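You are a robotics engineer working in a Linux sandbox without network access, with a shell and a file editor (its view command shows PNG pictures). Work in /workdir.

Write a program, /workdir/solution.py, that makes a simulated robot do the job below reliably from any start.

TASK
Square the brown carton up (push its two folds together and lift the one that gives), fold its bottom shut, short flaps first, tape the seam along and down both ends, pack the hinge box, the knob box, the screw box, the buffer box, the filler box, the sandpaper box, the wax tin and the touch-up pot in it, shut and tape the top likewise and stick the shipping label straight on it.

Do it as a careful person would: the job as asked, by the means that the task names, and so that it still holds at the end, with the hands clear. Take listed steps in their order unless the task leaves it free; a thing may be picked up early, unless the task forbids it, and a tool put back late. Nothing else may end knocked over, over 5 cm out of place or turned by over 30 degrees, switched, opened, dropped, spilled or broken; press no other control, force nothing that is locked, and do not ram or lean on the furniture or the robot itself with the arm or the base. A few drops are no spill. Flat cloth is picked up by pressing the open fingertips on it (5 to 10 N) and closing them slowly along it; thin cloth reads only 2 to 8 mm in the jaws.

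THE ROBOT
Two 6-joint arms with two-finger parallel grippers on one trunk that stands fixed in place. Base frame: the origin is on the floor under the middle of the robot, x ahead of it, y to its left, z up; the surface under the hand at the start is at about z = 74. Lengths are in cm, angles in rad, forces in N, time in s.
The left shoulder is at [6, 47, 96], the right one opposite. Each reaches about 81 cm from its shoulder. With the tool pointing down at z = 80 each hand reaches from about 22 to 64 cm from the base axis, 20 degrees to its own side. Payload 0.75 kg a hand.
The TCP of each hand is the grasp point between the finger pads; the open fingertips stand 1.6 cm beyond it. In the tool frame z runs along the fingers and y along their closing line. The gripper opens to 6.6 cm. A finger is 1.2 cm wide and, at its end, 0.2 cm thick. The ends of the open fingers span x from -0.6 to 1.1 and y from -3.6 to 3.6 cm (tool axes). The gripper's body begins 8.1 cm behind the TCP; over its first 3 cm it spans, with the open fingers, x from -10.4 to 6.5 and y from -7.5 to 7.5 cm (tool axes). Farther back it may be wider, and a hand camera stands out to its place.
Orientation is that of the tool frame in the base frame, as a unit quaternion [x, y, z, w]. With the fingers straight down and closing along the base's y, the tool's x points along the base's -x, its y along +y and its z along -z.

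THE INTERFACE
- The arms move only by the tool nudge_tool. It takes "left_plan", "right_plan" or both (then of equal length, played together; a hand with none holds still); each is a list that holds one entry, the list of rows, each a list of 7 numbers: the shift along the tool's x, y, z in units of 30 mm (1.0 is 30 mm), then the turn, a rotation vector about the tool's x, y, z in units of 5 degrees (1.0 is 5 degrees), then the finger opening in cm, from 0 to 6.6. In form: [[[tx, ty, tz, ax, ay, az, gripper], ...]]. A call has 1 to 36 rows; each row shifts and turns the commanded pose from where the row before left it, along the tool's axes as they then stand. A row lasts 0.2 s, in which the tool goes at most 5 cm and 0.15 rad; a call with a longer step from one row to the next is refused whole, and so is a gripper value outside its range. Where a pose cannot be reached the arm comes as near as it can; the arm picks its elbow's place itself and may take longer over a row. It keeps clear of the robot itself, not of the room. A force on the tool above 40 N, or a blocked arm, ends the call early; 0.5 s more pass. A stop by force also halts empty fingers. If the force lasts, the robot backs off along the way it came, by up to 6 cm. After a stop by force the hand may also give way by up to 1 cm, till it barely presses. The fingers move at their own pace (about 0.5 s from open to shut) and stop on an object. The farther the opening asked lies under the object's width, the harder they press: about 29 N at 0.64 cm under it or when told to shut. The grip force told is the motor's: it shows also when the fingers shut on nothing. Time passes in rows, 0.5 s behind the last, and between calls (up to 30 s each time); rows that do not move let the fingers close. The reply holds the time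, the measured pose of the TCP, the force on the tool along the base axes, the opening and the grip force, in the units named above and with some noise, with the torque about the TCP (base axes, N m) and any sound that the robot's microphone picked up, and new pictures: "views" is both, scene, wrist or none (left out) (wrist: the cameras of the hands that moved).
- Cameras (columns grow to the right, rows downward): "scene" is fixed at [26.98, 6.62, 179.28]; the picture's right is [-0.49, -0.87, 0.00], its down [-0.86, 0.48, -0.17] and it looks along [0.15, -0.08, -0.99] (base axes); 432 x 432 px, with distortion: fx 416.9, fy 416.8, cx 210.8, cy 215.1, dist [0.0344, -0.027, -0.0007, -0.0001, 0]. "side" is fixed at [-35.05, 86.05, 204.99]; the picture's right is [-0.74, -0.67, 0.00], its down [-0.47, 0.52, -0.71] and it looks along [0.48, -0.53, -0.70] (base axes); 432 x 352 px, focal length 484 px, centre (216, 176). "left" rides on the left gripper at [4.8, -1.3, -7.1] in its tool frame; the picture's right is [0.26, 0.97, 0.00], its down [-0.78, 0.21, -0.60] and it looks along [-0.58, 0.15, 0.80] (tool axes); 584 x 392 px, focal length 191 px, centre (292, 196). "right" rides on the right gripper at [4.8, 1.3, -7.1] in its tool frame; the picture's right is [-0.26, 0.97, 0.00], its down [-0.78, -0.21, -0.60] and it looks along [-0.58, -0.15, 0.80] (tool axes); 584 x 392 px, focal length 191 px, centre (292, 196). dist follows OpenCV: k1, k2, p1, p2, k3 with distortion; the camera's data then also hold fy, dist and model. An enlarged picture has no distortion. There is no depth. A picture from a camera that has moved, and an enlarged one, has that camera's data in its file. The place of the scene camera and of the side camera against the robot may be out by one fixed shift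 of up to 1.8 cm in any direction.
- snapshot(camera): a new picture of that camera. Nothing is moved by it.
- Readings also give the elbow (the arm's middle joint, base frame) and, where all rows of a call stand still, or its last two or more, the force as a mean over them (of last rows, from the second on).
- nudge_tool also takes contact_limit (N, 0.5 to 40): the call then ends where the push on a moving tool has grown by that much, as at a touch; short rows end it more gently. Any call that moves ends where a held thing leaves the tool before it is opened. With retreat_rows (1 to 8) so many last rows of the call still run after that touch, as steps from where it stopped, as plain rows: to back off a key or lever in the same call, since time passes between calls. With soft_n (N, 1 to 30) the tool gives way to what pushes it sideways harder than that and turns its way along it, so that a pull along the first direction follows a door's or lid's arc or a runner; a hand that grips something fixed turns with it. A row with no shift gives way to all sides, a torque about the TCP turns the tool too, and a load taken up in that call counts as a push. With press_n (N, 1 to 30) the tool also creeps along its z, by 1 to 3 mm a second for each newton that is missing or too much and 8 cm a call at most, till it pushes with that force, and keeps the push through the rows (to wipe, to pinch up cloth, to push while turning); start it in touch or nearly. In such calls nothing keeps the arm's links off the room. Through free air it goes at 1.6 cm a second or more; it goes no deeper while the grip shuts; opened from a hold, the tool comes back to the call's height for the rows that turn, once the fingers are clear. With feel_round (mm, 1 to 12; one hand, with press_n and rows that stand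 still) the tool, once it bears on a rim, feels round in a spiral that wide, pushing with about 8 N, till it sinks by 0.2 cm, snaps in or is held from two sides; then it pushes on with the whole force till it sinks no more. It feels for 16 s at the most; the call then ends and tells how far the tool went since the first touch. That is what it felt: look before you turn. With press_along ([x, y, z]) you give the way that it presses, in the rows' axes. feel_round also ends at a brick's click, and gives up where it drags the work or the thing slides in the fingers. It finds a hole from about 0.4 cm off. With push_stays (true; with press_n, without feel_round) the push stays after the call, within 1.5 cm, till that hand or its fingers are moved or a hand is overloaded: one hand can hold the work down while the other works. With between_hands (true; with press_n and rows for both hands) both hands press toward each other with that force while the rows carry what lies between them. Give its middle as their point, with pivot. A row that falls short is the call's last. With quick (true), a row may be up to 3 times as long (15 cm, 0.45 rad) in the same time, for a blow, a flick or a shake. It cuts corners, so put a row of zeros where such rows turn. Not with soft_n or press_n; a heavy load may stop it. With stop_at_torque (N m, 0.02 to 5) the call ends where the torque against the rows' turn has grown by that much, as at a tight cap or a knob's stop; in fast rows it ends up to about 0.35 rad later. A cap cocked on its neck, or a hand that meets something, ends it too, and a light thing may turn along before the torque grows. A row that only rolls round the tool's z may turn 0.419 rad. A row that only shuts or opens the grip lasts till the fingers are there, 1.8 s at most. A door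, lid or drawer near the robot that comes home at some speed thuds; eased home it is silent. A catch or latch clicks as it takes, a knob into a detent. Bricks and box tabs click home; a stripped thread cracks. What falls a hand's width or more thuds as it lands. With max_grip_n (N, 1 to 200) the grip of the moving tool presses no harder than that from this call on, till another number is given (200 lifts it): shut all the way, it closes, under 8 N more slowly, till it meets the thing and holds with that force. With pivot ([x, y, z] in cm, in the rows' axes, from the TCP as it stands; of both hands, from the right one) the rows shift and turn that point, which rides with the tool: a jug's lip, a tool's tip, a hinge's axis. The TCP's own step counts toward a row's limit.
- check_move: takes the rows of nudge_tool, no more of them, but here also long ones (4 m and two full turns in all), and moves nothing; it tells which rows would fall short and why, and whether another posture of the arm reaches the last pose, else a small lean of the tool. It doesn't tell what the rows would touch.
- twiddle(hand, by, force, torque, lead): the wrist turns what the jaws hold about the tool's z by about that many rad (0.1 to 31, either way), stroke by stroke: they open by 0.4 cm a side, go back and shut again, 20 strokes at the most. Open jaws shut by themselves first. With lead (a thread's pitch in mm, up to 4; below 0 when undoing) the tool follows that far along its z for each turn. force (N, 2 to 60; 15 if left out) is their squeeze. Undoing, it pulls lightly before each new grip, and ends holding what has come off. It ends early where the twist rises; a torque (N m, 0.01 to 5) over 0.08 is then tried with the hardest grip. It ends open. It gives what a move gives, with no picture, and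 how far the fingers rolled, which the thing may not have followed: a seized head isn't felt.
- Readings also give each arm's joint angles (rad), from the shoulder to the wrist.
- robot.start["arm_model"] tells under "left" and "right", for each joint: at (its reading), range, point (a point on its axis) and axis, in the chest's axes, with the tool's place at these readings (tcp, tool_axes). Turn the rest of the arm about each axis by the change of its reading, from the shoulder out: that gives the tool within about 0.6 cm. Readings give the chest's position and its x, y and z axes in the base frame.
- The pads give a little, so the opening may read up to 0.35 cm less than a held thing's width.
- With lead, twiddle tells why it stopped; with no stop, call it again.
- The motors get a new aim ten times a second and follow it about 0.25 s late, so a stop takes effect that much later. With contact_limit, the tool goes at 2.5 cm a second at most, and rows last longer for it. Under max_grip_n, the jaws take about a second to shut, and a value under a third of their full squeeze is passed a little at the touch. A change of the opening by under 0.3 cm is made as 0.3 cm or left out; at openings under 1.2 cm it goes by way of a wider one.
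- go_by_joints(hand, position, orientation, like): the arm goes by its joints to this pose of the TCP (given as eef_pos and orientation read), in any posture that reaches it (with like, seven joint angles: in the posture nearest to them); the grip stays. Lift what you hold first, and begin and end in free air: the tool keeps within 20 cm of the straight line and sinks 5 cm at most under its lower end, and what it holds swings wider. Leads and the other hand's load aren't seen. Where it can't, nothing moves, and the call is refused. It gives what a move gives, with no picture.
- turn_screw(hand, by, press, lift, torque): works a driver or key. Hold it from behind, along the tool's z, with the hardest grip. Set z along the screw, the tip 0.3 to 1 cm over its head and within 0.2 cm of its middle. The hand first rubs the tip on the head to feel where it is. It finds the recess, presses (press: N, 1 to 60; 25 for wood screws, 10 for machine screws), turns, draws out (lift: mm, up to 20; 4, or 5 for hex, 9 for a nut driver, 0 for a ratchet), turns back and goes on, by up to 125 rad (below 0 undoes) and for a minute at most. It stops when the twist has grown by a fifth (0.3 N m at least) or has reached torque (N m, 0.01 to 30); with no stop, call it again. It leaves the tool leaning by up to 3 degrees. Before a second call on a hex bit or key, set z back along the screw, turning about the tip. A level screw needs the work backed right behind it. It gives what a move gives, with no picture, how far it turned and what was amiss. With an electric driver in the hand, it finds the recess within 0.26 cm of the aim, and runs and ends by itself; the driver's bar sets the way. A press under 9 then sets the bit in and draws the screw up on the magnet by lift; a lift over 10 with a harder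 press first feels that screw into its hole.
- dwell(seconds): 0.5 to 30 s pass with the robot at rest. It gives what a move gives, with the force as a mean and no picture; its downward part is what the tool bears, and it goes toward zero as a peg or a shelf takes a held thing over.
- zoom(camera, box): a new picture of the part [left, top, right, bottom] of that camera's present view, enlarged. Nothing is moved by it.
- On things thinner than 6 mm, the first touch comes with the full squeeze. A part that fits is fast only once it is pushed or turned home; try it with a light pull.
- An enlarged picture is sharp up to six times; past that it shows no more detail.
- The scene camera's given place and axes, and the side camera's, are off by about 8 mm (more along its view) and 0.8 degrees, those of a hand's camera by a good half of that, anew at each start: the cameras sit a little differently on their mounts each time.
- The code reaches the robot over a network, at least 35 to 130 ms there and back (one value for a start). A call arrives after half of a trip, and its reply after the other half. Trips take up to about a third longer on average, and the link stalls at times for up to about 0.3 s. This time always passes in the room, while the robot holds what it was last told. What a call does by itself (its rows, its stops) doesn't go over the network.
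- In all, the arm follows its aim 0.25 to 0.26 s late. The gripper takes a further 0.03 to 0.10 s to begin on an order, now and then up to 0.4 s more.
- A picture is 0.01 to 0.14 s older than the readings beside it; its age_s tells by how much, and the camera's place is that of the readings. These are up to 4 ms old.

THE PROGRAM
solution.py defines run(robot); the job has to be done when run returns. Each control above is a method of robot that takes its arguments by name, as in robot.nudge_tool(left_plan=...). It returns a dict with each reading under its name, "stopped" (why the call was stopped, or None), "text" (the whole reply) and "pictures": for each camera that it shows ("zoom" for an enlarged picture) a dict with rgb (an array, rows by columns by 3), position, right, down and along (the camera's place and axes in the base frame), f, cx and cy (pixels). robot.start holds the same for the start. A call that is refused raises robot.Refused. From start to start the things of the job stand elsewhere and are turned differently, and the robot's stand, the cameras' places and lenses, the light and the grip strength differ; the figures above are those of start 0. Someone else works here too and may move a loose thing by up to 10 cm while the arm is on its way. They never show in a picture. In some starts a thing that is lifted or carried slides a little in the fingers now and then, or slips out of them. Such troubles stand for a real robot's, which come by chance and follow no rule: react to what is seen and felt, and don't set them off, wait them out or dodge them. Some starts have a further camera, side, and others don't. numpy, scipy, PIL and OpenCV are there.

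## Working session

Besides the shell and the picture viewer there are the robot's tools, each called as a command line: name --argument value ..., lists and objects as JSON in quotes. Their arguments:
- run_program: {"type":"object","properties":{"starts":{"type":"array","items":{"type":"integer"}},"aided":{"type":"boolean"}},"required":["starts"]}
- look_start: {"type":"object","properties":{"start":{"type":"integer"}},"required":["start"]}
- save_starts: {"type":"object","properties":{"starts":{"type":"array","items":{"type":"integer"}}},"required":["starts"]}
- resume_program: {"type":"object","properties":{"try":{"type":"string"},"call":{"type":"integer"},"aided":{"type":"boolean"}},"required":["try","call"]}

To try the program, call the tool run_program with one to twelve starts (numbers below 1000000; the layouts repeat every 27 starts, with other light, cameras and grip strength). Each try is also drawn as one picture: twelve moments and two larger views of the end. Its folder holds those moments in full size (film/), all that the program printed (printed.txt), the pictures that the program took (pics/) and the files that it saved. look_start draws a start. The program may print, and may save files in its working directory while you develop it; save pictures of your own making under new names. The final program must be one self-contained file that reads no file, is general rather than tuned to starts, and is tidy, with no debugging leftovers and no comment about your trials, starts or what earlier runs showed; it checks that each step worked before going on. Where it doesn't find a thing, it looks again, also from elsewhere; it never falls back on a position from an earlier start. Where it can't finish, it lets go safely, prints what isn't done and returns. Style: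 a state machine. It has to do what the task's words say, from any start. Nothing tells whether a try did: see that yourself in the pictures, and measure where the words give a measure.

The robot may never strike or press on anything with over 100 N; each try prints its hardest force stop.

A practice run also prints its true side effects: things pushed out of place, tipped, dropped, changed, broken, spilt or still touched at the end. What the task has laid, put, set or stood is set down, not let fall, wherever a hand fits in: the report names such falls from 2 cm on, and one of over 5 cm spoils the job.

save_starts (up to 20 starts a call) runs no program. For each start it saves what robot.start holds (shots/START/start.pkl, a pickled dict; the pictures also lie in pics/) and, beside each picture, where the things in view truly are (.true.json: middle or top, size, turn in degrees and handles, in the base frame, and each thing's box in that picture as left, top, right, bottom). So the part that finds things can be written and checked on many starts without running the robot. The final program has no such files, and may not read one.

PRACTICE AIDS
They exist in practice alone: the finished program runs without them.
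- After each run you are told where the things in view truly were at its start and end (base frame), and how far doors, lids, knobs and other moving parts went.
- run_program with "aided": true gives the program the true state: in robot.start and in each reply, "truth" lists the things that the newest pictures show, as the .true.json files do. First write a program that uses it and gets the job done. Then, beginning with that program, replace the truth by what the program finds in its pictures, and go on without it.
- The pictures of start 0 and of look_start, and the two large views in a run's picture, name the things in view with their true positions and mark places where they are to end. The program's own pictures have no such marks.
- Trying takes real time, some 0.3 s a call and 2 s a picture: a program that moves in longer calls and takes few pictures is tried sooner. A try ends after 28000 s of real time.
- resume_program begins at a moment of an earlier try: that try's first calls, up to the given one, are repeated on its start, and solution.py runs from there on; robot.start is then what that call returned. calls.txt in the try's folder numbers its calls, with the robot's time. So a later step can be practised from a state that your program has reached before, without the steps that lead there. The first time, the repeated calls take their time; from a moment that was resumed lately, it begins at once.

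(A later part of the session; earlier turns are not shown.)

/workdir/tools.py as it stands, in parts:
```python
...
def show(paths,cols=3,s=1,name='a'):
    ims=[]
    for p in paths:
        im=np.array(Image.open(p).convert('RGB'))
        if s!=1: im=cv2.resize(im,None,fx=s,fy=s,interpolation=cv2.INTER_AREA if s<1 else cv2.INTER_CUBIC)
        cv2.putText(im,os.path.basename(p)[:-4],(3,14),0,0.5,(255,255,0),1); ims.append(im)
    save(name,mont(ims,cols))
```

```bash
cd /workdir; grep -n -i "tape\|gun\|roller" src/[a-d]_*.py | head -80; awk '$0 ~ /./' runs/100_start1006/calls.txt | sed -n 120,200p | cut -c1-100
```

```text
src/a_base.py:1:"""Square up, tape, pack, seal and label the brown carton. Lengths in cm, base frame."""
src/b_shapes.py:143:ROLLER = vec(14.1, -5.15, 0)
src/b_shapes.py:145:GUN_HIGH = 2.9
src/b_shapes.py:146:GUN_HANGING = Pose((-5.1, -1.7, -1.35), axes((0.735, 0, -0.68), EX))
src/b_shapes.py:147:GUN = np.vstack([drum(ROLL, ROLL_RADIUS, -2.9, 2.5), drum(ROLL, ROLL_RADIUS, -1, 1), drum(ROLLER, 1.2, -2.6, 2.6),
src/b_shapes.py:153:def held_gun(x=0, y=0, swing=0, pry=0):
src/b_shapes.py:154:    """The gun in the tool's frame: shifted in the fingers, swung about their closing line and prying them apart."""
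src/b_shapes.py:155:    return GUN_HANGING.inv() @ Pose(GUN_HANGING.p + (x, y, 0), ry(swing) @ rz(pry)) @ Pose(-GUN_HANGING.p)
src/b_shapes.py:158:def gun_in_view(seat):
src/b_shapes.py:161:    return [held_gun(*seat) @ part for part in (ROLL_IN_VIEW, HUB_IN_VIEW, handle)]
src/c_vision.py:318:def fit_held_gun(view, last):
src/c_vision.py:319:    """How the gun sits in the fingers of the hand that took this view (see held_gun), and how well that matches."""
src/c_vision.py:321:    extent, swing_per_cm = np.vstack(gun_in_view((0, 0, 0)) + gun_in_view((3, 0, 6))), vec(0, 0, 2, 0)
src/c_vision.py:325:        roll, hub, handle = gun_in_view(x + x[0] * swing_per_cm)
src/c_vision.py:330:    own, _, _, area, _, _ = red.tally(gun_in_view(seat)[1:])
src/c_vision.py:385:class Gun(Thing):
src/c_vision.py:388:        super().__init__("tape gun", look_of([RED, ORANGE], maybe=[CARD]), shapes, ROLL + EZ * 5, 10,
src/d_plan.py:317:# ---------------------------------------------------------------- flaps and tape
src/d_plan.py:344:GUN_GRIP = Pose((-4.1, -1.7, GUN_HIGH - 0.55), DOWN @ rz(180))
src/d_plan.py:345:# The stretches aim off the seam by as much as the arm and the gun yield to the push; `give` is how far the hand
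src/d_plan.py:346:# should stay behind its goal when the roller presses hard enough.
src/d_plan.py:354:def gun_at(top, point, lean, skew=0):
src/d_plan.py:355:    """The gun with its roller at this point of the carton's top frame, its handle leaning toward +y.
src/d_plan.py:358:    return top @ Pose(point - R @ ROLLER, R)
src/d_plan.py:363:        q = postures(RIGHT, gun_at(top, FAR_END.first + EY, FAR_END.leans[0], skew) @ hanging)[0][0]
src/d_plan.py:369:def plan_gun_grip(gun, home, obstacles):
src/d_plan.py:370:    """The tool's pose in the gun's frame for taking it where it lies and laying it back at `home`."""
src/d_plan.py:372:        return Pose(GUN_GRIP.p, ry(-pitch) @ rz(twist) @ GUN_GRIP.R)
src/d_plan.py:376:        reach = min(rate(RIGHT, [place @ pose for pose in way], 5, obstacles) for place in (gun, home))
src/d_plan.py:385:    """Both hands on the end walls; `bottom` lies in the taped bottom, z toward the top."""
120 254.8 s snapshot
121 259.8 s nudge_tool
122 259.8 s snapshot
123 261.0 s nudge_tool
124 262.0 s nudge_tool
125 262.9 s nudge_tool
126 263.9 s nudge_tool
127 265.5 s nudge_tool
128 268.4 s nudge_tool
129 272.2 s nudge_tool
130 273.6 s nudge_tool
131 279.5 s nudge_tool
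132 279.5 s snapshot
133 282.6 s nudge_tool
134 285.5 s nudge_tool
135 291.3 s nudge_tool
136 292.5 s nudge_tool
137 293.8 s nudge_tool
138 295.4 s nudge_tool
139 297.2 s nudge_tool
140 298.6 s nudge_tool
141 300.0 s nudge_tool
142 301.4 s nudge_tool
143 304.3 s nudge_tool
144 309.1 s nudge_tool
145 313.3 s nudge_tool
146 314.8 s nudge_tool
147 316.6 s nudge_tool
148 316.6 s snapshot
149 321.1 s nudge_tool
150 324.0 s nudge_tool
151 324.1 s snapshot
152 326.7 s nudge_tool
153 326.7 s snapshot
154 328.4 s nudge_tool
155 328.4 s snapshot
156 331.0 s nudge_tool
157 331.1 s snapshot
158 337.5 s nudge_tool
159 337.6 s snapshot
160 338.6 s nudge_tool
161 339.5 s nudge_tool
162 341.3 s nudge_tool
163 344.2 s nudge_tool
164 348.0 s nudge_tool
165 349.4 s nudge_tool
166 357.2 s nudge_tool
167 357.2 s snapshot
168 360.2 s nudge_tool
169 363.2 s nudge_tool
170 366.5 s nudge_tool
171 367.6 s nudge_tool
172 369.0 s nudge_tool
173 369.0 s snapshot
174 370.9 s nudge_tool
175 370.9 s snapshot
176 372.9 s nudge_tool
177 373.0 s snapshot
178 375.0 s nudge_tool
179 375.1 s snapshot
180 377.1 s nudge_tool
181 377.1 s snapshot
182 379.7 s nudge_tool
183 380.5 s nudge_tool
184 381.6 s nudge_tool
185 381.7 s snapshot
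186 383.1 s nudge_tool
187 383.2 s snapshot
188 384.6 s nudge_tool
189 384.6 s snapshot
190 386.1 s nudge_tool
191 386.1 s snapshot
192 387.7 s nudge_tool
193 387.8 s snapshot
194 389.2 s nudge_tool
195 389.2 s snapshot
196 390.6 s nudge_tool
197 390.7 s snapshot
198 392.1 s nudge_tool
199 392.1 s snapshot
200 393.6 s nudge_tool
```

```bash
cd /workdir; ls runs/100_start1006/pics | grep png | tr '\n' ' ' | cut -c1-3000; echo; ls runs/100_start1006/film; cat tools.py | head -40; sed -n 8,100p src/e_job.py; sed -n 317,384p src/d_plan.py
```

```text
000_left.png 000_right.png 000_scene.png 000_side.png 001_left.png 001_right.png 002_left.png 002_right.png 004_left.png 004_right.png 005_left.png 005_right.png 006_left.png 006_right.png 008_left.png 008_right.png 009_left.png 009_right.png 011_left.png 011_right.png 018_right.png 023_left.png 024_right.png 052_left.png 054_left.png 056_right.png 059_right.png 083_left.png 086_left.png 088_right.png 090_right.png 105_left.png 107_left.png 110_right.png 112_right.png 127_left.png 129_left.png 131_right.png 133_right.png 143_left.png 145_left.png 147_right.png 149_right.png 152_right.png 163_right.png 181_right.png 184_left.png 187_left.png 189_right.png 191_right.png 193_right.png 202_right.png 209_right.png 211_right.png 213_right.png 215_right.png 217_right.png 221_right.png 224_right.png 226_right.png 228_right.png 230_right.png 232_right.png 234_right.png 236_right.png 238_right.png 240_right.png 245_right.png 247_right.png 249_right.png 251_right.png 253_right.png 255_right.png 257_right.png 259_right.png 261_right.png 263_right.png 265_right.png 267_right.png 269_right.png 271_right.png 288_right.png 291_left.png 293_left.png 295_right.png 297_right.png 300_right.png 309_right.png 317_right.png 319_right.png 321_right.png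 323_right.png 325_right.png 329_right.png 331_right.png 333_right.png 335_right.png 337_right.png 339_right.png 341_right.png 344_right.png 346_right.png 348_right.png 350_right.png 352_right.png 354_right.png 356_right.png 358_right.png 360_right.png 364_right.png 366_right.png 368_right.png 370_right.png 373_right.png 375_right.png 384_right.png 388_left.png 390_left.png 392_right.png 394_right.png 396_right.png 404_right.png 411_right.png 424_right.png 427_left.png 429_left.png 431_right.png 433_right.png 435_right.png 444_right.png 451_right.png 453_right.png 455_right.png 457_right.png 459_right.png 461_right.png 463_right.png 465_right.png 467_right.png 469_right.png 488_right.png 492_left.png 494_left.png 496_right.png 498_right.png 500_right.png 509_right.png 525_right.png 528_left.png 530_left.png 532_right.png 534_right.png 537_right.png 544_right.png 560_right.png 563_left.png 565_left.png 567_right.png 569_right.png 571_right.png 581_right.png 588_right.png 590_right.png 592_right.png 594_right.png 596_right.png 598_right.png 600_right.png 602_right.png 604_right.png 606_right.png 608_right.png 610_right.png 614_right.png 616_right.png 618_right.png 620_right.png 622_right.png 624_right.png 626_right.png 628_right.png 630_right.png 632_right.png 646_right.png 649_left.png 651_left.png 653_right.png 655_right.png 

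00_0s.png
01_44s.png
02_84s.png
03_130s.png
04_182s.png
05_260s.png
06_327s.png
07_450s.png
08_625s.png
09_774s.png
10_907s.png
11_1057s.png
import pickle, json, numpy as np, cv2
from PIL import Image
def st(i): return pickle.load(open(f'shots/{i}/start.pkl','rb'))
def truth(i):
    import glob
    out={}
    for f in sorted(glob.glob(f'shots/{i}/pics/*.true.json')):
        for t in json.load(open(f))['things']: out.setdefault(t['name'],t)
    return out
def save(name,img,s=1):
    if s!=1: img=cv2.resize(img,None,fx=s,fy=s,interpolation=cv2.INTER_CUBIC)
    Image.fromarray(img).save('v/'+name+'.png')
def mont(ims,cols):
    h=max(i.shape[0] for i in ims); w=max(i.shape[1] for i in ims)
    rows=(len(ims)+cols-1)//cols
    M=np.zeros((h*rows,w*cols,3),np.uint8)
    for k,i in enumerate(ims): M[k//cols*h:k//cols*h+i.shape[0],k%cols*w:k%cols*w+i.shape[1]]=i
    return M
import glob, sys, os
def lastrun():
    return sorted(glob.glob('runs/*'))[-1]
def pic(path):
    d=json.load(open(path[:-4]+'.json')); d={k:(np.array(v) if isinstance(v,list) else v) for k,v in d.items()}
    d['rgb']=np.array(Image.open(path).convert('RGB')); return d
def pics(run,pat='*'): return sorted(glob.glob(f'{run}/pics/{pat}.png'))
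def show(paths,cols=3,s=1,name='a'):
    ims=[]
    for p in paths:
        im=np.array(Image.open(p).convert('RGB'))
        if s!=1: im=cv2.resize(im,None,fx=s,fy=s,interpolation=cv2.INTER_AREA if s<1 else cv2.INTER_CUBIC)
        cv2.putText(im,os.path.basename(p)[:-4],(3,14),0,0.5,(255,255,0),1); ims.append(im)
    save(name,mont(ims,cols))
class Worker:
    """Knows what stands where, looks again when needed, and moves the arms clear of it all."""

    def __init__(self, robot):
        self.robot, self.motion = robot, Motion(robot)
        self.arms = self.motion.arms
        self.blank, self.gun, self.label, self.items = Blank(), Gun(), Label(), make_items()
        self.on_bench = [self.blank, self.gun, self.label, *self.items.values()]
        self.fixed, self.packed = [STAND, MAST], {}
        self.carton = self.clutter = None

    def obstacles(self, *without):
        things = [thing for thing in (*self.on_bench, self.carton) if thing is not None and thing not in without]
        blocks = self.fixed + [block for thing in things for block in thing.blocks()]
        if self.carton not in without:
            blocks += [Block.around(name, self.carton.foot @ pose, self.items[name].shapes[0] * vec(0.6, 0.4, 0.7))
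                       for name, pose in self.packed.items()]
        return blocks

    def go(self, **options):
        stopped = self.motion.move(**options)
        if stopped:
            raise Trouble(stopped)

    def push(self, speed=1.0, **options):
        self.go(speed=speed, free=False, **options)

    def approach(self, **goals):
        """Goes straight to these poses, or as near as the robot's own body allows."""
        for _ in range(3):
            stopped = self.motion.move(**goals)
            if not stopped:
                return
            if "robot's body" not in stopped:
                raise Trouble(stopped)

    def jaws(self, **openings):
        if self.motion.jaws(rows=4, **openings):
            self.motion.jaws(rows=3, **openings)

    def travel(self, hand, pose, grip=None, posture=0):
        """Goes to the pose by a free way; tries again if the wrist does not come over into that posture."""
        arm, other = self.arms[hand], self.arms[LEFT if hand == RIGHT else RIGHT]
        arm.grip = arm.grip if grip is None else grip
        for _ in range(3):
            path = route(arm, postures(hand, pose)[0][posture], self.obstacles() + arm_blocks(other) + [BENCH_TOP])
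            stopped = self.motion.trace({hand: path}, free=arm.load is None)
            if stopped and "out of reach" not in stopped:
                raise Trouble(stopped)
            if not stopped and np.abs(arm.joints - arm.aim).max() < 45:
                break
            arm.aim = arm.joints.copy()
        else:
            raise NoWay(f"the {hand} hand does not get there")
        if arm.load is None:
            self.motion.settle(hand, within=1.5, tries=1)

    def park(self, *hands):
        for hand in hands:
            if self.arms[hand].goal.gap(PARKED[hand])[0] > 1:
                self.travel(hand, PARKED[hand], OPEN)

    def draw_back(self, hand):
        """Takes the hand out of a tight place by the freest short way."""
        arm, obstacles = self.arms[hand], self.obstacles() + [BENCH_TOP]

        def room(pose):
            q = inverse(hand, pose, arm.q)
            return clearance(arm_points(hand, q, arm.grip, arm.load), obstacles) + min(slack(q), (q[2] - 45) / 4, 0)

        for _ in range(3):
            here = arm.pose
            if room(here) < 2.5:
                ways = [here.ahead(-back) + up * EZ + inward * unit(shoulder(hand) - here.p)
                        for back, up, inward in ((0, 6, 0), (3, 4, 0), (5, 1, 0), (0, 5, 2.5))]
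                self.motion.move(**{hand: max(ways, key=lambda pose: room(pose) + room(here.toward(pose, 0.5)))}, speed=1.5, free=False)

    def snap(self, hand):
        return View(self.arms[hand], self.robot.snapshot(camera=hand)["pictures"][hand])

    def see(self, *hands):
        """New views of these hands' cameras; follows up loose things that have left their places."""
        views = [self.snap(hand) for hand in hands]
        for thing in self.on_bench:
            middle = thing.pose @ (thing.mark + patch(-1, 1, -1, 1))
            if any((view.colour_at(middle) == BENCH).mean() > 0.7 for view in views):
                self.search(thing, views, thing.pose.p)
        return views

    def look_at(self, hand, target, eyes):
        other = self.arms[LEFT if hand == RIGHT else RIGHT]
        merit, pose = vantage(self.arms[hand], target, eyes, self.obstacles() + arm_blocks(other) + [BENCH_TOP])
        if merit < 0:
# ---------------------------------------------------------------- flaps and tape

SHORT_ARC = [(6 * sind(a) - 0.3 * cosd(a), 6 * cosd(a) + 0.2 * sind(a)) for a in range(0, 61, 10)] + \
            [(5.3, 2), (5.3, 1), (5.2, 0), (4.8, -1), (4.3, -2.5), (3.6, -4)]


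def short_pusher(carton, hand, inward, up, gap=6.4, squared=0.0):
    """The inner fingertip so far in from this hand's short flap's hinge; the outer finger straddles the wall."""
    side = SIDE[hand]
    hinge = Pose((WIDE, -side * LONG, 0), rz(-carton.shear * (1 - squared))) @ Pose((-WIDE, 0, 0), rz(90 - 90 * side))
    return carton.top @ hinge @ tip_at((2.5, inward - gap / 2, up), ry(-15) @ DOWN)


def long_pusher(top, hand, angle, out=0.0, radius=6.3, shift=(0, 0, 0)):
    """The open fingertips on this hand's long flap."""
    side = -SIDE[hand]
    flap = flap_pose(top @ Pose(4 * EY), 0, side, angle)
    tilt, twist = (45, np.interp(angle, (0, 80), (-28, 0))) if hand == LEFT else (33, 0)
    R = turn(flap.R[:, 0], twist) @ top.R @ rz(90 + 90 * side) @ ry(-tilt) @ DOWN
    return tip_at(flap @ vec(0.5 + out, 0, radius) + top.R @ shift, R)


def seam_holder(top, up):
    """The open left hand, a finger on each long flap."""
    return top @ tip_at((0, 4.2, up), end_tool(LEFT, 35))


GUN_GRIP = Pose((-4.1, -1.7, GUN_HIGH - 0.55), DOWN @ rz(180))
# The stretches aim off the seam by as much as the arm and the gun yield to the push; `give` is how far the hand
# should stay behind its goal when the roller presses hard enough.
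Stretch = namedtuple("Stretch", "first last normal depth give leans lengths retries")
RETRIES = ((0, 0.4), (0.9, 0.4), (-0.9, 0.4))
NEAR_END = Stretch(vec(-0.1, -13.9, -3.5), vec(-0.2, -13.9, -0.5), -EY, 2.1, None, (-20, -20), 2, RETRIES)
SEAM = Stretch(vec(0, -12.3, 1.1), vec(0.4, 10.4, 1.15), EZ, 0.9, 0.2, (-12, -12, -5, 16), 14, RETRIES)
FAR_END = Stretch(vec(0.6, 13.5, 0.4), vec(0.6, 13.5, -3.6), EY, 1.9, 1.05, (66, 66), 16, RETRIES[:1])


def gun_at(top, point, lean, skew=0):
    """The gun with its roller at this point of the carton's top frame, its handle leaning toward +y.
    At the far end it is skewed toward the arm."""
    R = ry(-skew * ramp(lean, 16, 45)) @ rx(-lean) @ np.c_[-EZ, -EY, -EX]
    return top @ Pose(point - R @ ROLLER, R)


def plan_skew(top, hanging):
    def merit(skew):
        q = postures(RIGHT, gun_at(top, FAR_END.first + EY, FAR_END.leans[0], skew) @ hanging)[0][0]
        return min((q[2] - 36) / 3, slack(q)) - skew / 10

    return max(range(0, 15, 2), key=merit)


def plan_gun_grip(gun, home, obstacles):
    """The tool's pose in the gun's frame for taking it where it lies and laying it back at `home`."""
    def grip(twist, pitch):
        return Pose(GUN_GRIP.p, ry(-pitch) @ rz(twist) @ GUN_GRIP.R)

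    def merit(twist, pitch):
        way = [grip(twist, pitch) + up for up in (vec(0, 0, 0), 5 * EZ, vec(-4, 0, 14))]
        reach = min(rate(RIGHT, [place @ pose for pose in way], 5, obstacles) for place in (gun, home))
        return reach - abs(twist) / 20 - abs(pitch) / 30

    return grip(*best_of(product((0, -6, 6, -12, 12), (0, -8, 8)), merit)[1])


# ---------------------------------------------------------------- turning over

def squeezers(bottom, out, aslant=0.0, steep=0.0):
```

```bash
cd /workdir; python -c "
from tools import *
r='runs/100_start1006/pics/'
show([r+n+'.png' for n in '163_right 202_right 209_right 211_right 213_right 215_right 217_right 221_right 224_right 265_right 269_right 271_right'.split()],3,0.72,'a')
r='runs/100_start1006/film/'
show([r+n+'.png' for n in '05_260s 06_327s 07_450s 08_625s 09_774s 11_1057s'.split()],3,1,'b')
"; cat runs/100_start1006/pics/163_right.json; sed -n 140,200p src/b_shapes.py
```

```text
{"position": [42.07, -18.88, 123.27], "right": [-0.7043, 0.7099, 0.0053], "down": [0.115, 0.1066, 0.9876], "along": [0.7005, 0.6962, -0.1567], "f": 190.6, "cx": 292.0, "cy": 196.0, "age_s": 0.043}        return np.vstack([a + u * (b - a) + v * (c - a) for a, b, c, _ in self.panels()])


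ROLLER = vec(14.1, -5.15, 0)
ROLL, ROLL_RADIUS = vec(3.85, 0.7, 0), 5.3
GUN_HIGH = 2.9
GUN_HANGING = Pose((-5.1, -1.7, -1.35), axes((0.735, 0, -0.68), EX))
GUN = np.vstack([drum(ROLL, ROLL_RADIUS, -2.9, 2.5), drum(ROLL, ROLL_RADIUS, -1, 1), drum(ROLLER, 1.2, -2.6, 2.6),
                 [vec(x, -1.7 + y, z) for x in np.arange(-15, -1.5, 1.2) for y in (-1.1, 1.1) for z in (-1.7, 1.7)]])
HUB = ROLL + vec(-0.75, 0.1, 0.2)
ROLL_IN_VIEW, HUB_IN_VIEW = drum(HUB, ROLL_RADIUS, -2.9, 2.5, 10), drum(HUB, 3.65, 2.5, 2.5, 10)


def held_gun(x=0, y=0, swing=0, pry=0):
    """The gun in the tool's frame: shifted in the fingers, swung about their closing line and prying them apart."""
    return GUN_HANGING.inv() @ Pose(GUN_HANGING.p + (x, y, 0), ry(swing) @ rz(pry)) @ Pose(-GUN_HANGING.p)


def gun_in_view(seat):
    """Roll, hub and as much of the handle as the hand's camera sees, in the tool's frame."""
    handle = corners((-9.75 - seat[0], -2.7, -1.2), (-3, -0.8, 1.8))
    return [held_gun(*seat) @ part for part in (ROLL_IN_VIEW, HUB_IN_VIEW, handle)]
```

View /workdir/v/a.png

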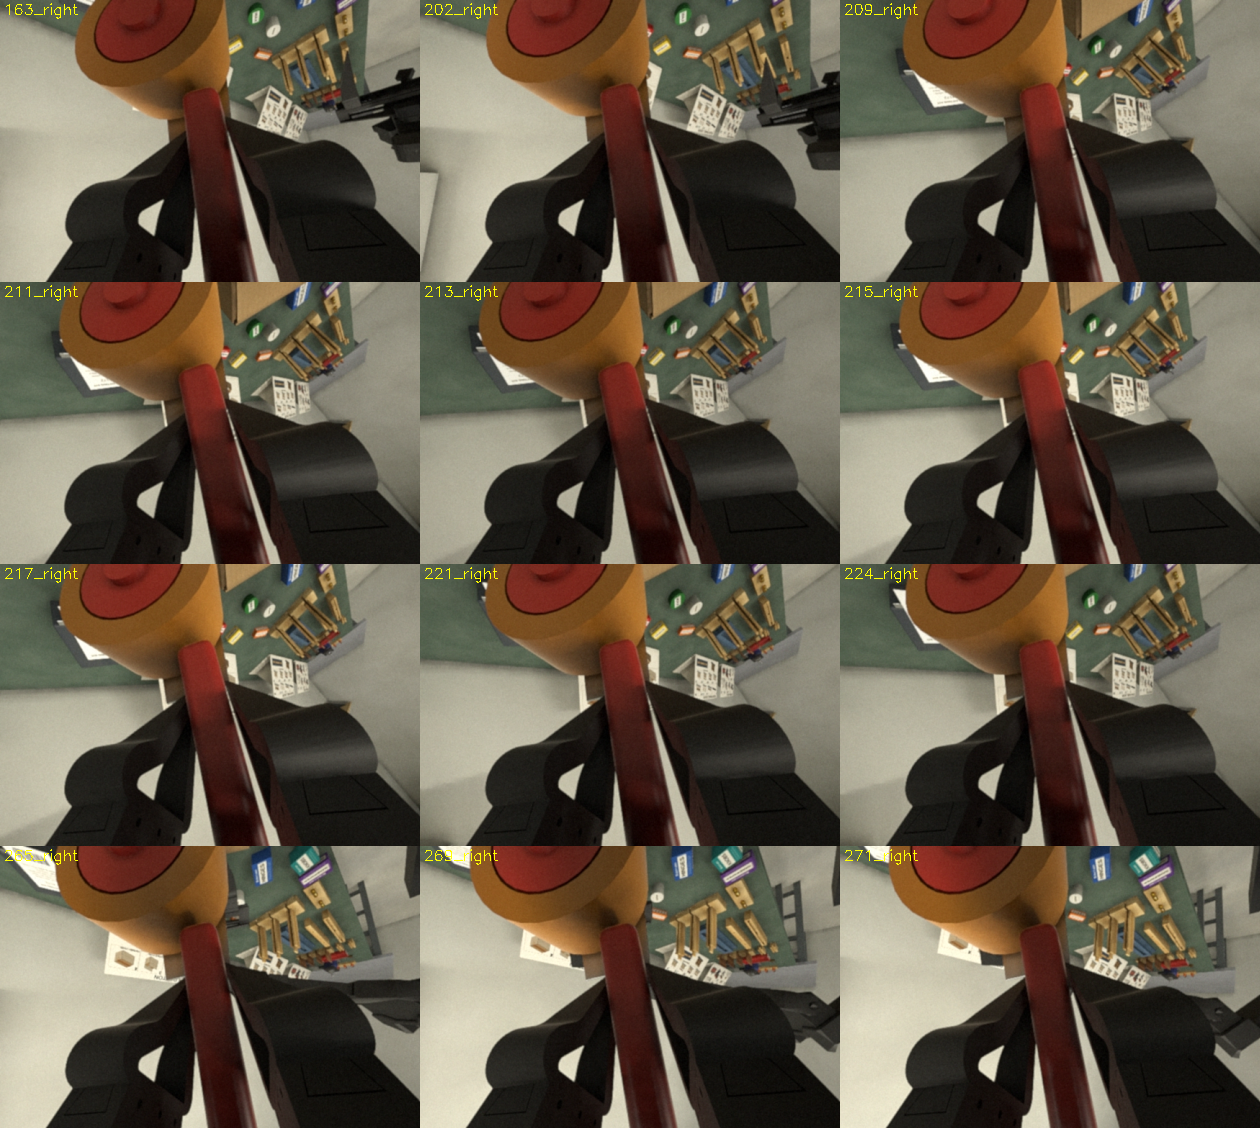

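View /workdir/v/b.png

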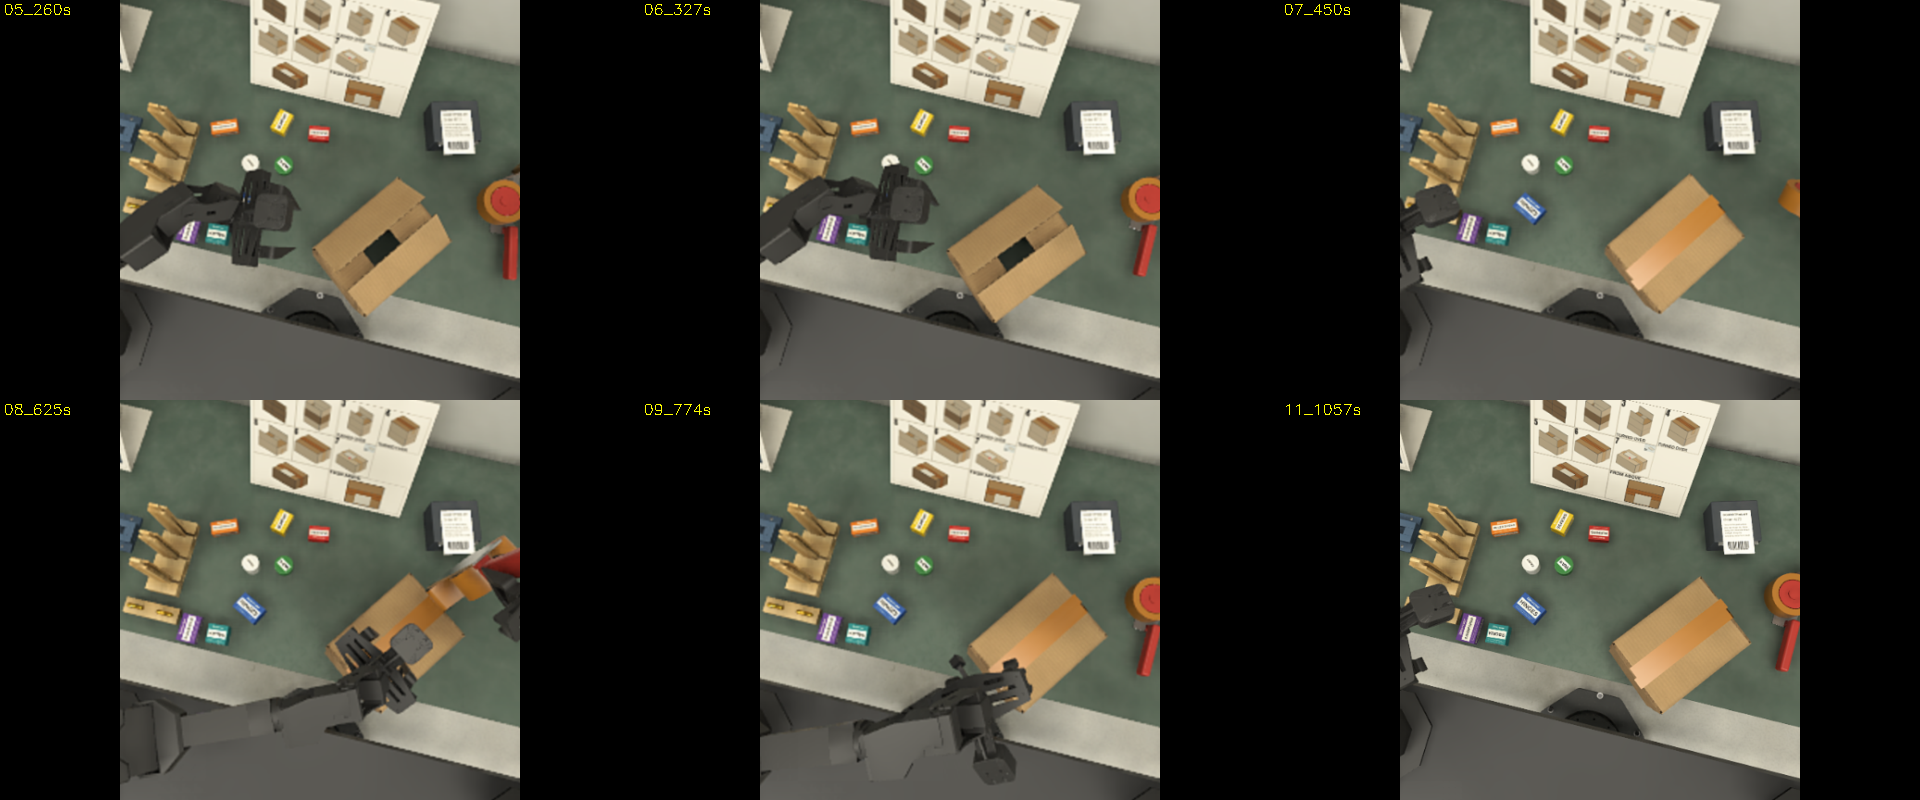

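```bash
cd /workdir; cat src/a_base.py
```

```text
"""Square up, tape, pack, seal and label the brown carton. Lengths in cm, base frame."""
import re
from collections import Counter, namedtuple
from copy import copy
from functools import lru_cache, partial
from itertools import product

import cv2
import numpy as np
from scipy import ndimage
from scipy.spatial import cKDTree
from scipy.spatial.transform import Rotation

LEFT, RIGHT = "left", "right"
SIDE = {LEFT: -1, RIGHT: 1}
TABLE = 74.0
TIP = 1.6
OPEN = 6.6


class Trouble(Exception):
    """A step that could not be done or did not work."""


class NoWay(Trouble):
    """A pose that the arm cannot get to."""


# ---------------------------------------------------------------- geometry

def vec(*values):
    return np.array(values, float)


EX, EY, EZ = np.eye(3)


def unit(v):
    return np.asarray(v, float) / np.linalg.norm(v)


def turn(axis, degrees):
    return cv2.Rodrigues(unit(axis) * np.radians(degrees))[0]


def rx(degrees):
    c, s = np.cos(np.radians(degrees)), np.sin(np.radians(degrees))
    return np.array([[1, 0, 0], [0, c, -s], [0, s, c]])


def ry(degrees):
    c, s = np.cos(np.radians(degrees)), np.sin(np.radians(degrees))
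    return np.array([[c, 0, s], [0, 1, 0], [-s, 0, c]])


def rz(degrees):
    c, s = np.cos(np.radians(degrees)), np.sin(np.radians(degrees))
    return np.array([[c, -s, 0], [s, c, 0], [0, 0, 1]])


def sind(degrees):
    return np.sin(np.radians(degrees))


def cosd(degrees):
    return np.cos(np.radians(degrees))


def heading(v):
    return np.degrees(np.arctan2(v[1], v[0]))


def wrap(degrees, period=360):
    return (degrees + period / 2) % period - period / 2


def ramp(value, start, end):
    return np.clip((value - start) / (end - start), 0, 1)


def rotvec(R):
    return Rotation.from_matrix(R).as_rotvec()


def from_rotvec(v):
    return cv2.Rodrigues(np.array(v, float))[0]


def axes(z, x):
    """The rotation with this z axis whose x axis is nearest to x."""
    z = unit(z)
    x = unit(np.asarray(x, float) - z * np.dot(x, z))
    return np.c_[x, np.cross(z, x), z]


DOWN = axes(-EZ, -EX)


class Pose:
    def __init__(self, p=(0, 0, 0), R=np.eye(3)):
        self.p, self.R = np.array(p, float), np.array(R, float)

    def __matmul__(self, other):
        if isinstance(other, Pose):
            return Pose(self.p + self.R @ other.p, self.R @ other.R)
        return np.asarray(other, float) @ self.R.T + self.p

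    def __add__(self, shift):
        return Pose(self.p + shift, self.R)

    def inv(self):
        return Pose(-self.R.T @ self.p, self.R.T)

    def ahead(self, cm):
        return self + self.R[:, 2] * cm

    def toward(self, other, part):
        return Pose(self.p + (other.p - self.p) * part, self.R @ from_rotvec(rotvec(self.R.T @ other.R) * part))

    def gap(self, other):
        """Distance in cm and angle in degrees to the other pose."""
        cosine = np.clip((np.trace(self.R.T @ other.R) - 1) / 2, -1, 1)
        return np.linalg.norm(self.p - other.p), np.degrees(np.arccos(cosine))


def tip_at(point, R):
    """The tool pose that has its fingertips at the point."""
    return Pose(point, R).ahead(-TIP)


def on_table(x, y, yaw):
    return Pose((x, y, TABLE), rz(yaw))


# ---------------------------------------------------------------- kinematics (joint angles in degrees)

UPPER_ARM = vec(6, 0, 30)
FOREARM, HAND = 30.0, 20.0
JOINT_LOW = vec(-175, -104, 2, -175, -105, -175)
JOINT_HIGH = vec(109, 70, 178, 175, 126, 175)
FLANGE = np.array([[0, 0, 1], [0, 1, 0], [-1, 0, 0.0]])


def shoulder(hand):
    return vec(6, -47 * SIDE[hand], 96)


def chain(hand, q):
    """Elbow, wrist and tool pose at these joint angles."""
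    s = SIDE[hand]
    upper = rz(s * q[0]) @ ry(q[1])
    fore = upper @ ry(q[2] - 90)
    elbow = shoulder(hand) + upper @ UPPER_ARM
    wrist = elbow + fore[:, 0] * FOREARM
    last = fore @ rx(s * q[3]) @ ry(q[4]) @ rx(s * q[5])
    return elbow, wrist, Pose(wrist + last[:, 0] * HAND, last @ FLANGE)


def forward(hand, q):
    return chain(hand, q)[2]


def postures(hand, pose):
    """Both wrist postures for a tool pose, and how many cm of stretch the arm has to spare."""
    s = SIDE[hand]
    w = pose.p - pose.R[:, 2] * HAND - shoulder(hand)
    d, upper = np.linalg.norm(w), np.linalg.norm(UPPER_ARM)
    bend = np.arctan2(UPPER_ARM[0], UPPER_ARM[2])
    lift = np.arccos(np.clip((upper ** 2 + d * d - FOREARM ** 2) / (2 * upper * d), -1, 1))
    fold = np.arccos(np.clip((d * d - upper ** 2 - FOREARM ** 2) / (2 * upper * FOREARM), -1, 1))
    arm = np.degrees([s * np.arctan2(w[1], w[0]), np.arctan2(np.hypot(w[0], w[1]), w[2]) - lift - bend, fold + bend])
    M = (rz(s * arm[0]) @ ry(arm[1] + arm[2] - 90)).T @ pose.R @ FLANGE.T
    found = [np.r_[arm, np.degrees([s * np.arctan2(f * M[1, 0], -f * M[2, 0]), f * np.arccos(np.clip(M[0, 0], -1, 1)),
                                    s * np.arctan2(f * M[0, 1], f * M[0, 2])])] for f in (1, -1)]
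    return found, upper + FOREARM - d


def inverse(hand, pose, near):
    """The joint angles for a tool pose that continue from `near`."""
    found = [near + wrap(q - near) for q in postures(hand, pose)[0]]
    return min(found, key=lambda q: np.abs(q - near).sum())


def slack(q):
    """Degrees left to the nearest joint limit, the stretched elbow counting as one."""
    return min((q - JOINT_LOW).min(), (JOINT_HIGH - q).min(), q[2] - 28)


def sag_and_friction(hand, q):
    """By how many degrees gravity pulls the joints off their command and friction holds them back."""
    elbow, wrist, tool = chain(hand, q)
    outward = rz(SIDE[hand] * q[0])[:, 0]
    load = (0.5 * elbow + 0.6 * wrist + 0.3 * tool.p - 1.4 * shoulder(hand)) @ outward / 50
    return vec(0, 1.16 * load - 0.4, 0, 0, 0.1, 0), vec(0.15, 0.33 + 0.79 * abs(load), 0.55, 0.3, 0.3, 0.3)


# ---------------------------------------------------------------- motion

class Arm:
    """One arm: its calibration, where it is and what it has been told."""

    def __init__(self, hand, reading):
        self.hand = hand
        self.offsets = np.zeros(6)
        self.play = np.zeros(6)
        self.mount = Pose()
        self.load = None
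        self.gain = np.ones(3)
        self.way = np.zeros(6)
        self.bias = np.zeros(6)
        self.traits = np.tile(vec(0, 1), (6, 1))
        self.doubt = np.tile(np.diag([0.2, 0.3]) ** 2, (6, 1, 1))
        self.read(reading)
        self.grip = min(OPEN, self.opening)
        self.command = self.reported
        self.aim = self.joints.copy()

    def read(self, reading):
        name = self.hand + "_"
        self.joints = np.degrees(np.array(reading[name + "joint angles"])[[0, 1, 3, 4, 5, 6]])
        self.reported = Pose(reading[name + "eef_pos"], Rotation.from_quat(reading[name + "orientation"]).as_matrix())
        self.opening = reading[name + "opening"]
        self.force, self.torque = np.array(reading[name + "force"]), np.array(reading[name + "wrist_torque"])

    @property
    def q(self):
        return self.joints + self.offsets

    @property
    def pose(self):
        """Where the tool truly is."""
        return forward(self.hand, self.q)

    @property
    def goal(self):
        """Where the tool was last sent."""
        return forward(self.hand, self.aim + self.offsets)

    @property
    def tip(self):
        return self.pose.ahead(TIP).p

    def lag(self, q):
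        """How far the joints rest from their command, given the way they last moved."""
        sag, friction = sag_and_friction(self.hand, q)
        return sag + self.traits[:, 0] - self.way * friction * self.traits[:, 1]

    def learn(self):
        """After a move through free air: refines each joint's sag and friction."""
        friction = sag_and_friction(self.hand, self.joints)[1]
        for j, miss in enumerate(self.joints - self.aim + self.bias):
            if abs(self.way[j]) == 1 and abs(miss) < 1.3:
                row = vec(1, -self.way[j] * friction[j])
                gain = self.doubt[j] @ row / (row @ self.doubt[j] @ row + 0.25 ** 2)
                self.traits[j] += gain * miss
                self.doubt[j] += np.diag([0.04, 0.02]) ** 2 - np.outer(gain, row @ self.doubt[j])

    def resting_command(self):
        """The command under which the arm would rest where it is."""
        return forward(self.hand, self.joints - self.lag(self.joints))

    def commands(self, path):
        """Tool commands that lead the joints along a path of true joint angles, in spite of friction."""
        poses = []
        for q in path:
            q = q - self.offsets
            self.way = np.clip(self.way + (q - self.aim) / 0.15, -1, 1)
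            self.bias *= np.exp(-np.abs(q - self.aim).max() / 25)
            self.aim = q
            poses.append(forward(self.hand, q - self.lag(q) - self.bias))
        return poses


class Motion:
    """Moves one or both hands along paths of true tool poses."""

    def __init__(self, robot):
        self.robot = robot
        self.reply = robot.start
        self.heard = Counter()
        self.arms = {hand: Arm(hand, robot.start) for hand in SIDE}

    def take(self, reply):
        self.reply = reply
        self.heard.update(re.findall(r"\w+", " ".join(re.findall(r"heard:(.*)", reply["text"]))))
        for arm in self.arms.values():
            arm.read(reply)
        return reply

    def play(self, commands, **options):
        """Sends tool commands row by row; returns why the robot stopped, or None."""
        rows = {hand: [] for hand in commands}
        ends = {hand: [self.arms[hand].command] for hand in commands}
        for step in zip(*commands.values()):
            gaps = [ends[hand][-1].gap(pose) for hand, pose in zip(commands, step)]
            parts = int(max(max(cm / 4.8, angle / 8.3) for cm, angle in gaps)) + 1
            for hand, pose in zip(commands, step):
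                first = ends[hand][-1]
                for k in range(1, parts + 1):
                    ends[hand].append(first.toward(pose, k / parts))
                    change = ends[hand][-2].inv() @ ends[hand][-1]
                    rows[hand].append([*(change.p / 3), *(np.degrees(rotvec(change.R)) / 5), self.arms[hand].grip])
        count = len(next(iter(rows.values())))
        size = -(-count // -(-count // 36))
        for first in range(0, count, size):
            plans = {hand + "_plan": [np.array(rows[hand][first:first + size]).tolist()] for hand in rows}
            reply = self.take(self.robot.nudge_tool(**plans, **options))
            short = re.search(r".*out of reach.*", reply["text"])
            stopped = reply["stopped"] or short and short.group()
            if stopped:
                self.resume(stopped, {hand: poses[first:first + size + 1] for hand, poses in ends.items()})
                return stopped
        for hand in commands:
            self.arms[hand].command = ends[hand][-1]
        return None

    def resume(self, why, ends):
        """Finds where the commands stand after a stop; a hard one also resets that of the hand at rest."""
        row = re.search(r"row (\d+)", why)
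        for hand, arm in self.arms.items():
            if hand in ends or "the measured one" in why:
                arm.command, arm.aim = arm.reported, arm.joints.copy()
        for hand, poses in ends.items():
            arm = self.arms[hand]
            k = min(int(row.group(1)), len(poses) - 1) if row else 0
            if "out of reach" in why:
                arm.command = arm.resting_command() if hand + " hand out of reach" in self.reply["text"] else poses[k]
            elif row and "row's line" in why:
                way = poses[k].p - poses[k - 1].p
                arm.command = poses[k]
                if np.linalg.norm(way) > 0.02:
                    arm.command = poses[k] + unit(way) * (unit(way) @ (arm.reported.p - poses[k].p))

    def trace(self, paths, free=True, **options):
        """Follows paths of true joint angles, one row for each entry; `free` if nothing pushes back."""
        joints = np.stack([np.vstack([self.arms[hand].aim + self.arms[hand].offsets, path])
                           for hand, path in paths.items()])
        parts = np.ceil(np.abs(np.diff(joints, axis=1)).max(axis=(0, 2)) / 11 + 1e-6).astype(int)
        stopped = self.play({hand: self.arms[hand].commands(
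            [q for a, b, n in zip(path, path[1:], parts) for q in np.linspace(a, b, n + 1)[1:]])
            for hand, path in zip(paths, joints)}, **options)
        if free and not stopped:
            for hand in paths:
                self.arms[hand].learn()
        return stopped

    def move(self, speed=3.0, spin=7.0, **options):
        """Goes straight through the tool poses given as left= and right=, at `speed` cm a row."""
        legs = {hand: options.pop(hand) for hand in SIDE if hand in options}
        legs = {hand: [self.arms[hand].goal] + ([way] if isinstance(way, Pose) else list(way))
                for hand, way in legs.items()}
        paths = {hand: [self.arms[hand].aim + self.arms[hand].offsets] for hand in legs}
        for k in range(max(map(len, legs.values())) - 1):
            pairs = {hand: (way[min(k, len(way) - 1)], way[min(k + 1, len(way) - 1)]) for hand, way in legs.items()}
            gaps = [a.gap(b) for a, b in pairs.values()]
            count = max(1, int(np.ceil(max(max(cm / speed, angle / spin) for cm, angle in gaps) - 1e-3)))
            for hand, (a, b) in pairs.items():
                for i in range(1, count + 1):
                    paths[hand].append(inverse(hand, a.toward(b, i / count), paths[hand][-1]))
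        return self.trace({hand: path[1:] for hand, path in paths.items()}, **options)

    def swing(self, **options):
        """Goes by the joints to the true joint angles given as left= and right=."""
        goals = {hand: options.pop(hand) for hand in SIDE if hand in options}
        starts = {hand: self.arms[hand].aim + self.arms[hand].offsets for hand in goals}
        count = max(int(np.max(np.abs(goals[hand] - starts[hand]) / vec(4, 4, 5, 7, 7, 8))) + 1 for hand in goals)
        return self.trace({hand: np.linspace(starts[hand], goals[hand], count + 1)[1:] for hand in goals}, **options)

    def settle(self, *hands, within=0.25, tries=3):
        """In free air: takes out what is left between each tool and its goal."""
        for _ in range(tries):
            commands = {}
            for hand in hands:
                arm = self.arms[hand]
                cm, angle = arm.pose.gap(arm.goal)
                error = arm.joints - arm.aim
                if cm > 1.5 or angle > 3:
                    arm.command = arm.resting_command()
                    arm.bias = np.zeros(6)
                elif cm > within or angle > 5 * within:
                    arm.bias = np.clip(arm.bias + 0.8 * error, -2, 2)
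                else:
                    continue
                arm.way = np.where(np.abs(error) > 0.3, -0.8 * np.sign(error), arm.way)
                commands[hand] = arm.commands([arm.aim + arm.offsets] * 2)
            if not commands:
                return
            self.play(commands)

    def jaws(self, rows=3, **options):
        """Sets the finger openings given as left= and right=."""
        hands = [hand for hand in SIDE if hand in options]
        for hand in hands:
            self.arms[hand].grip = options.pop(hand)
        return self.play({hand: [self.arms[hand].command] * rows for hand in hands}, **options)
```

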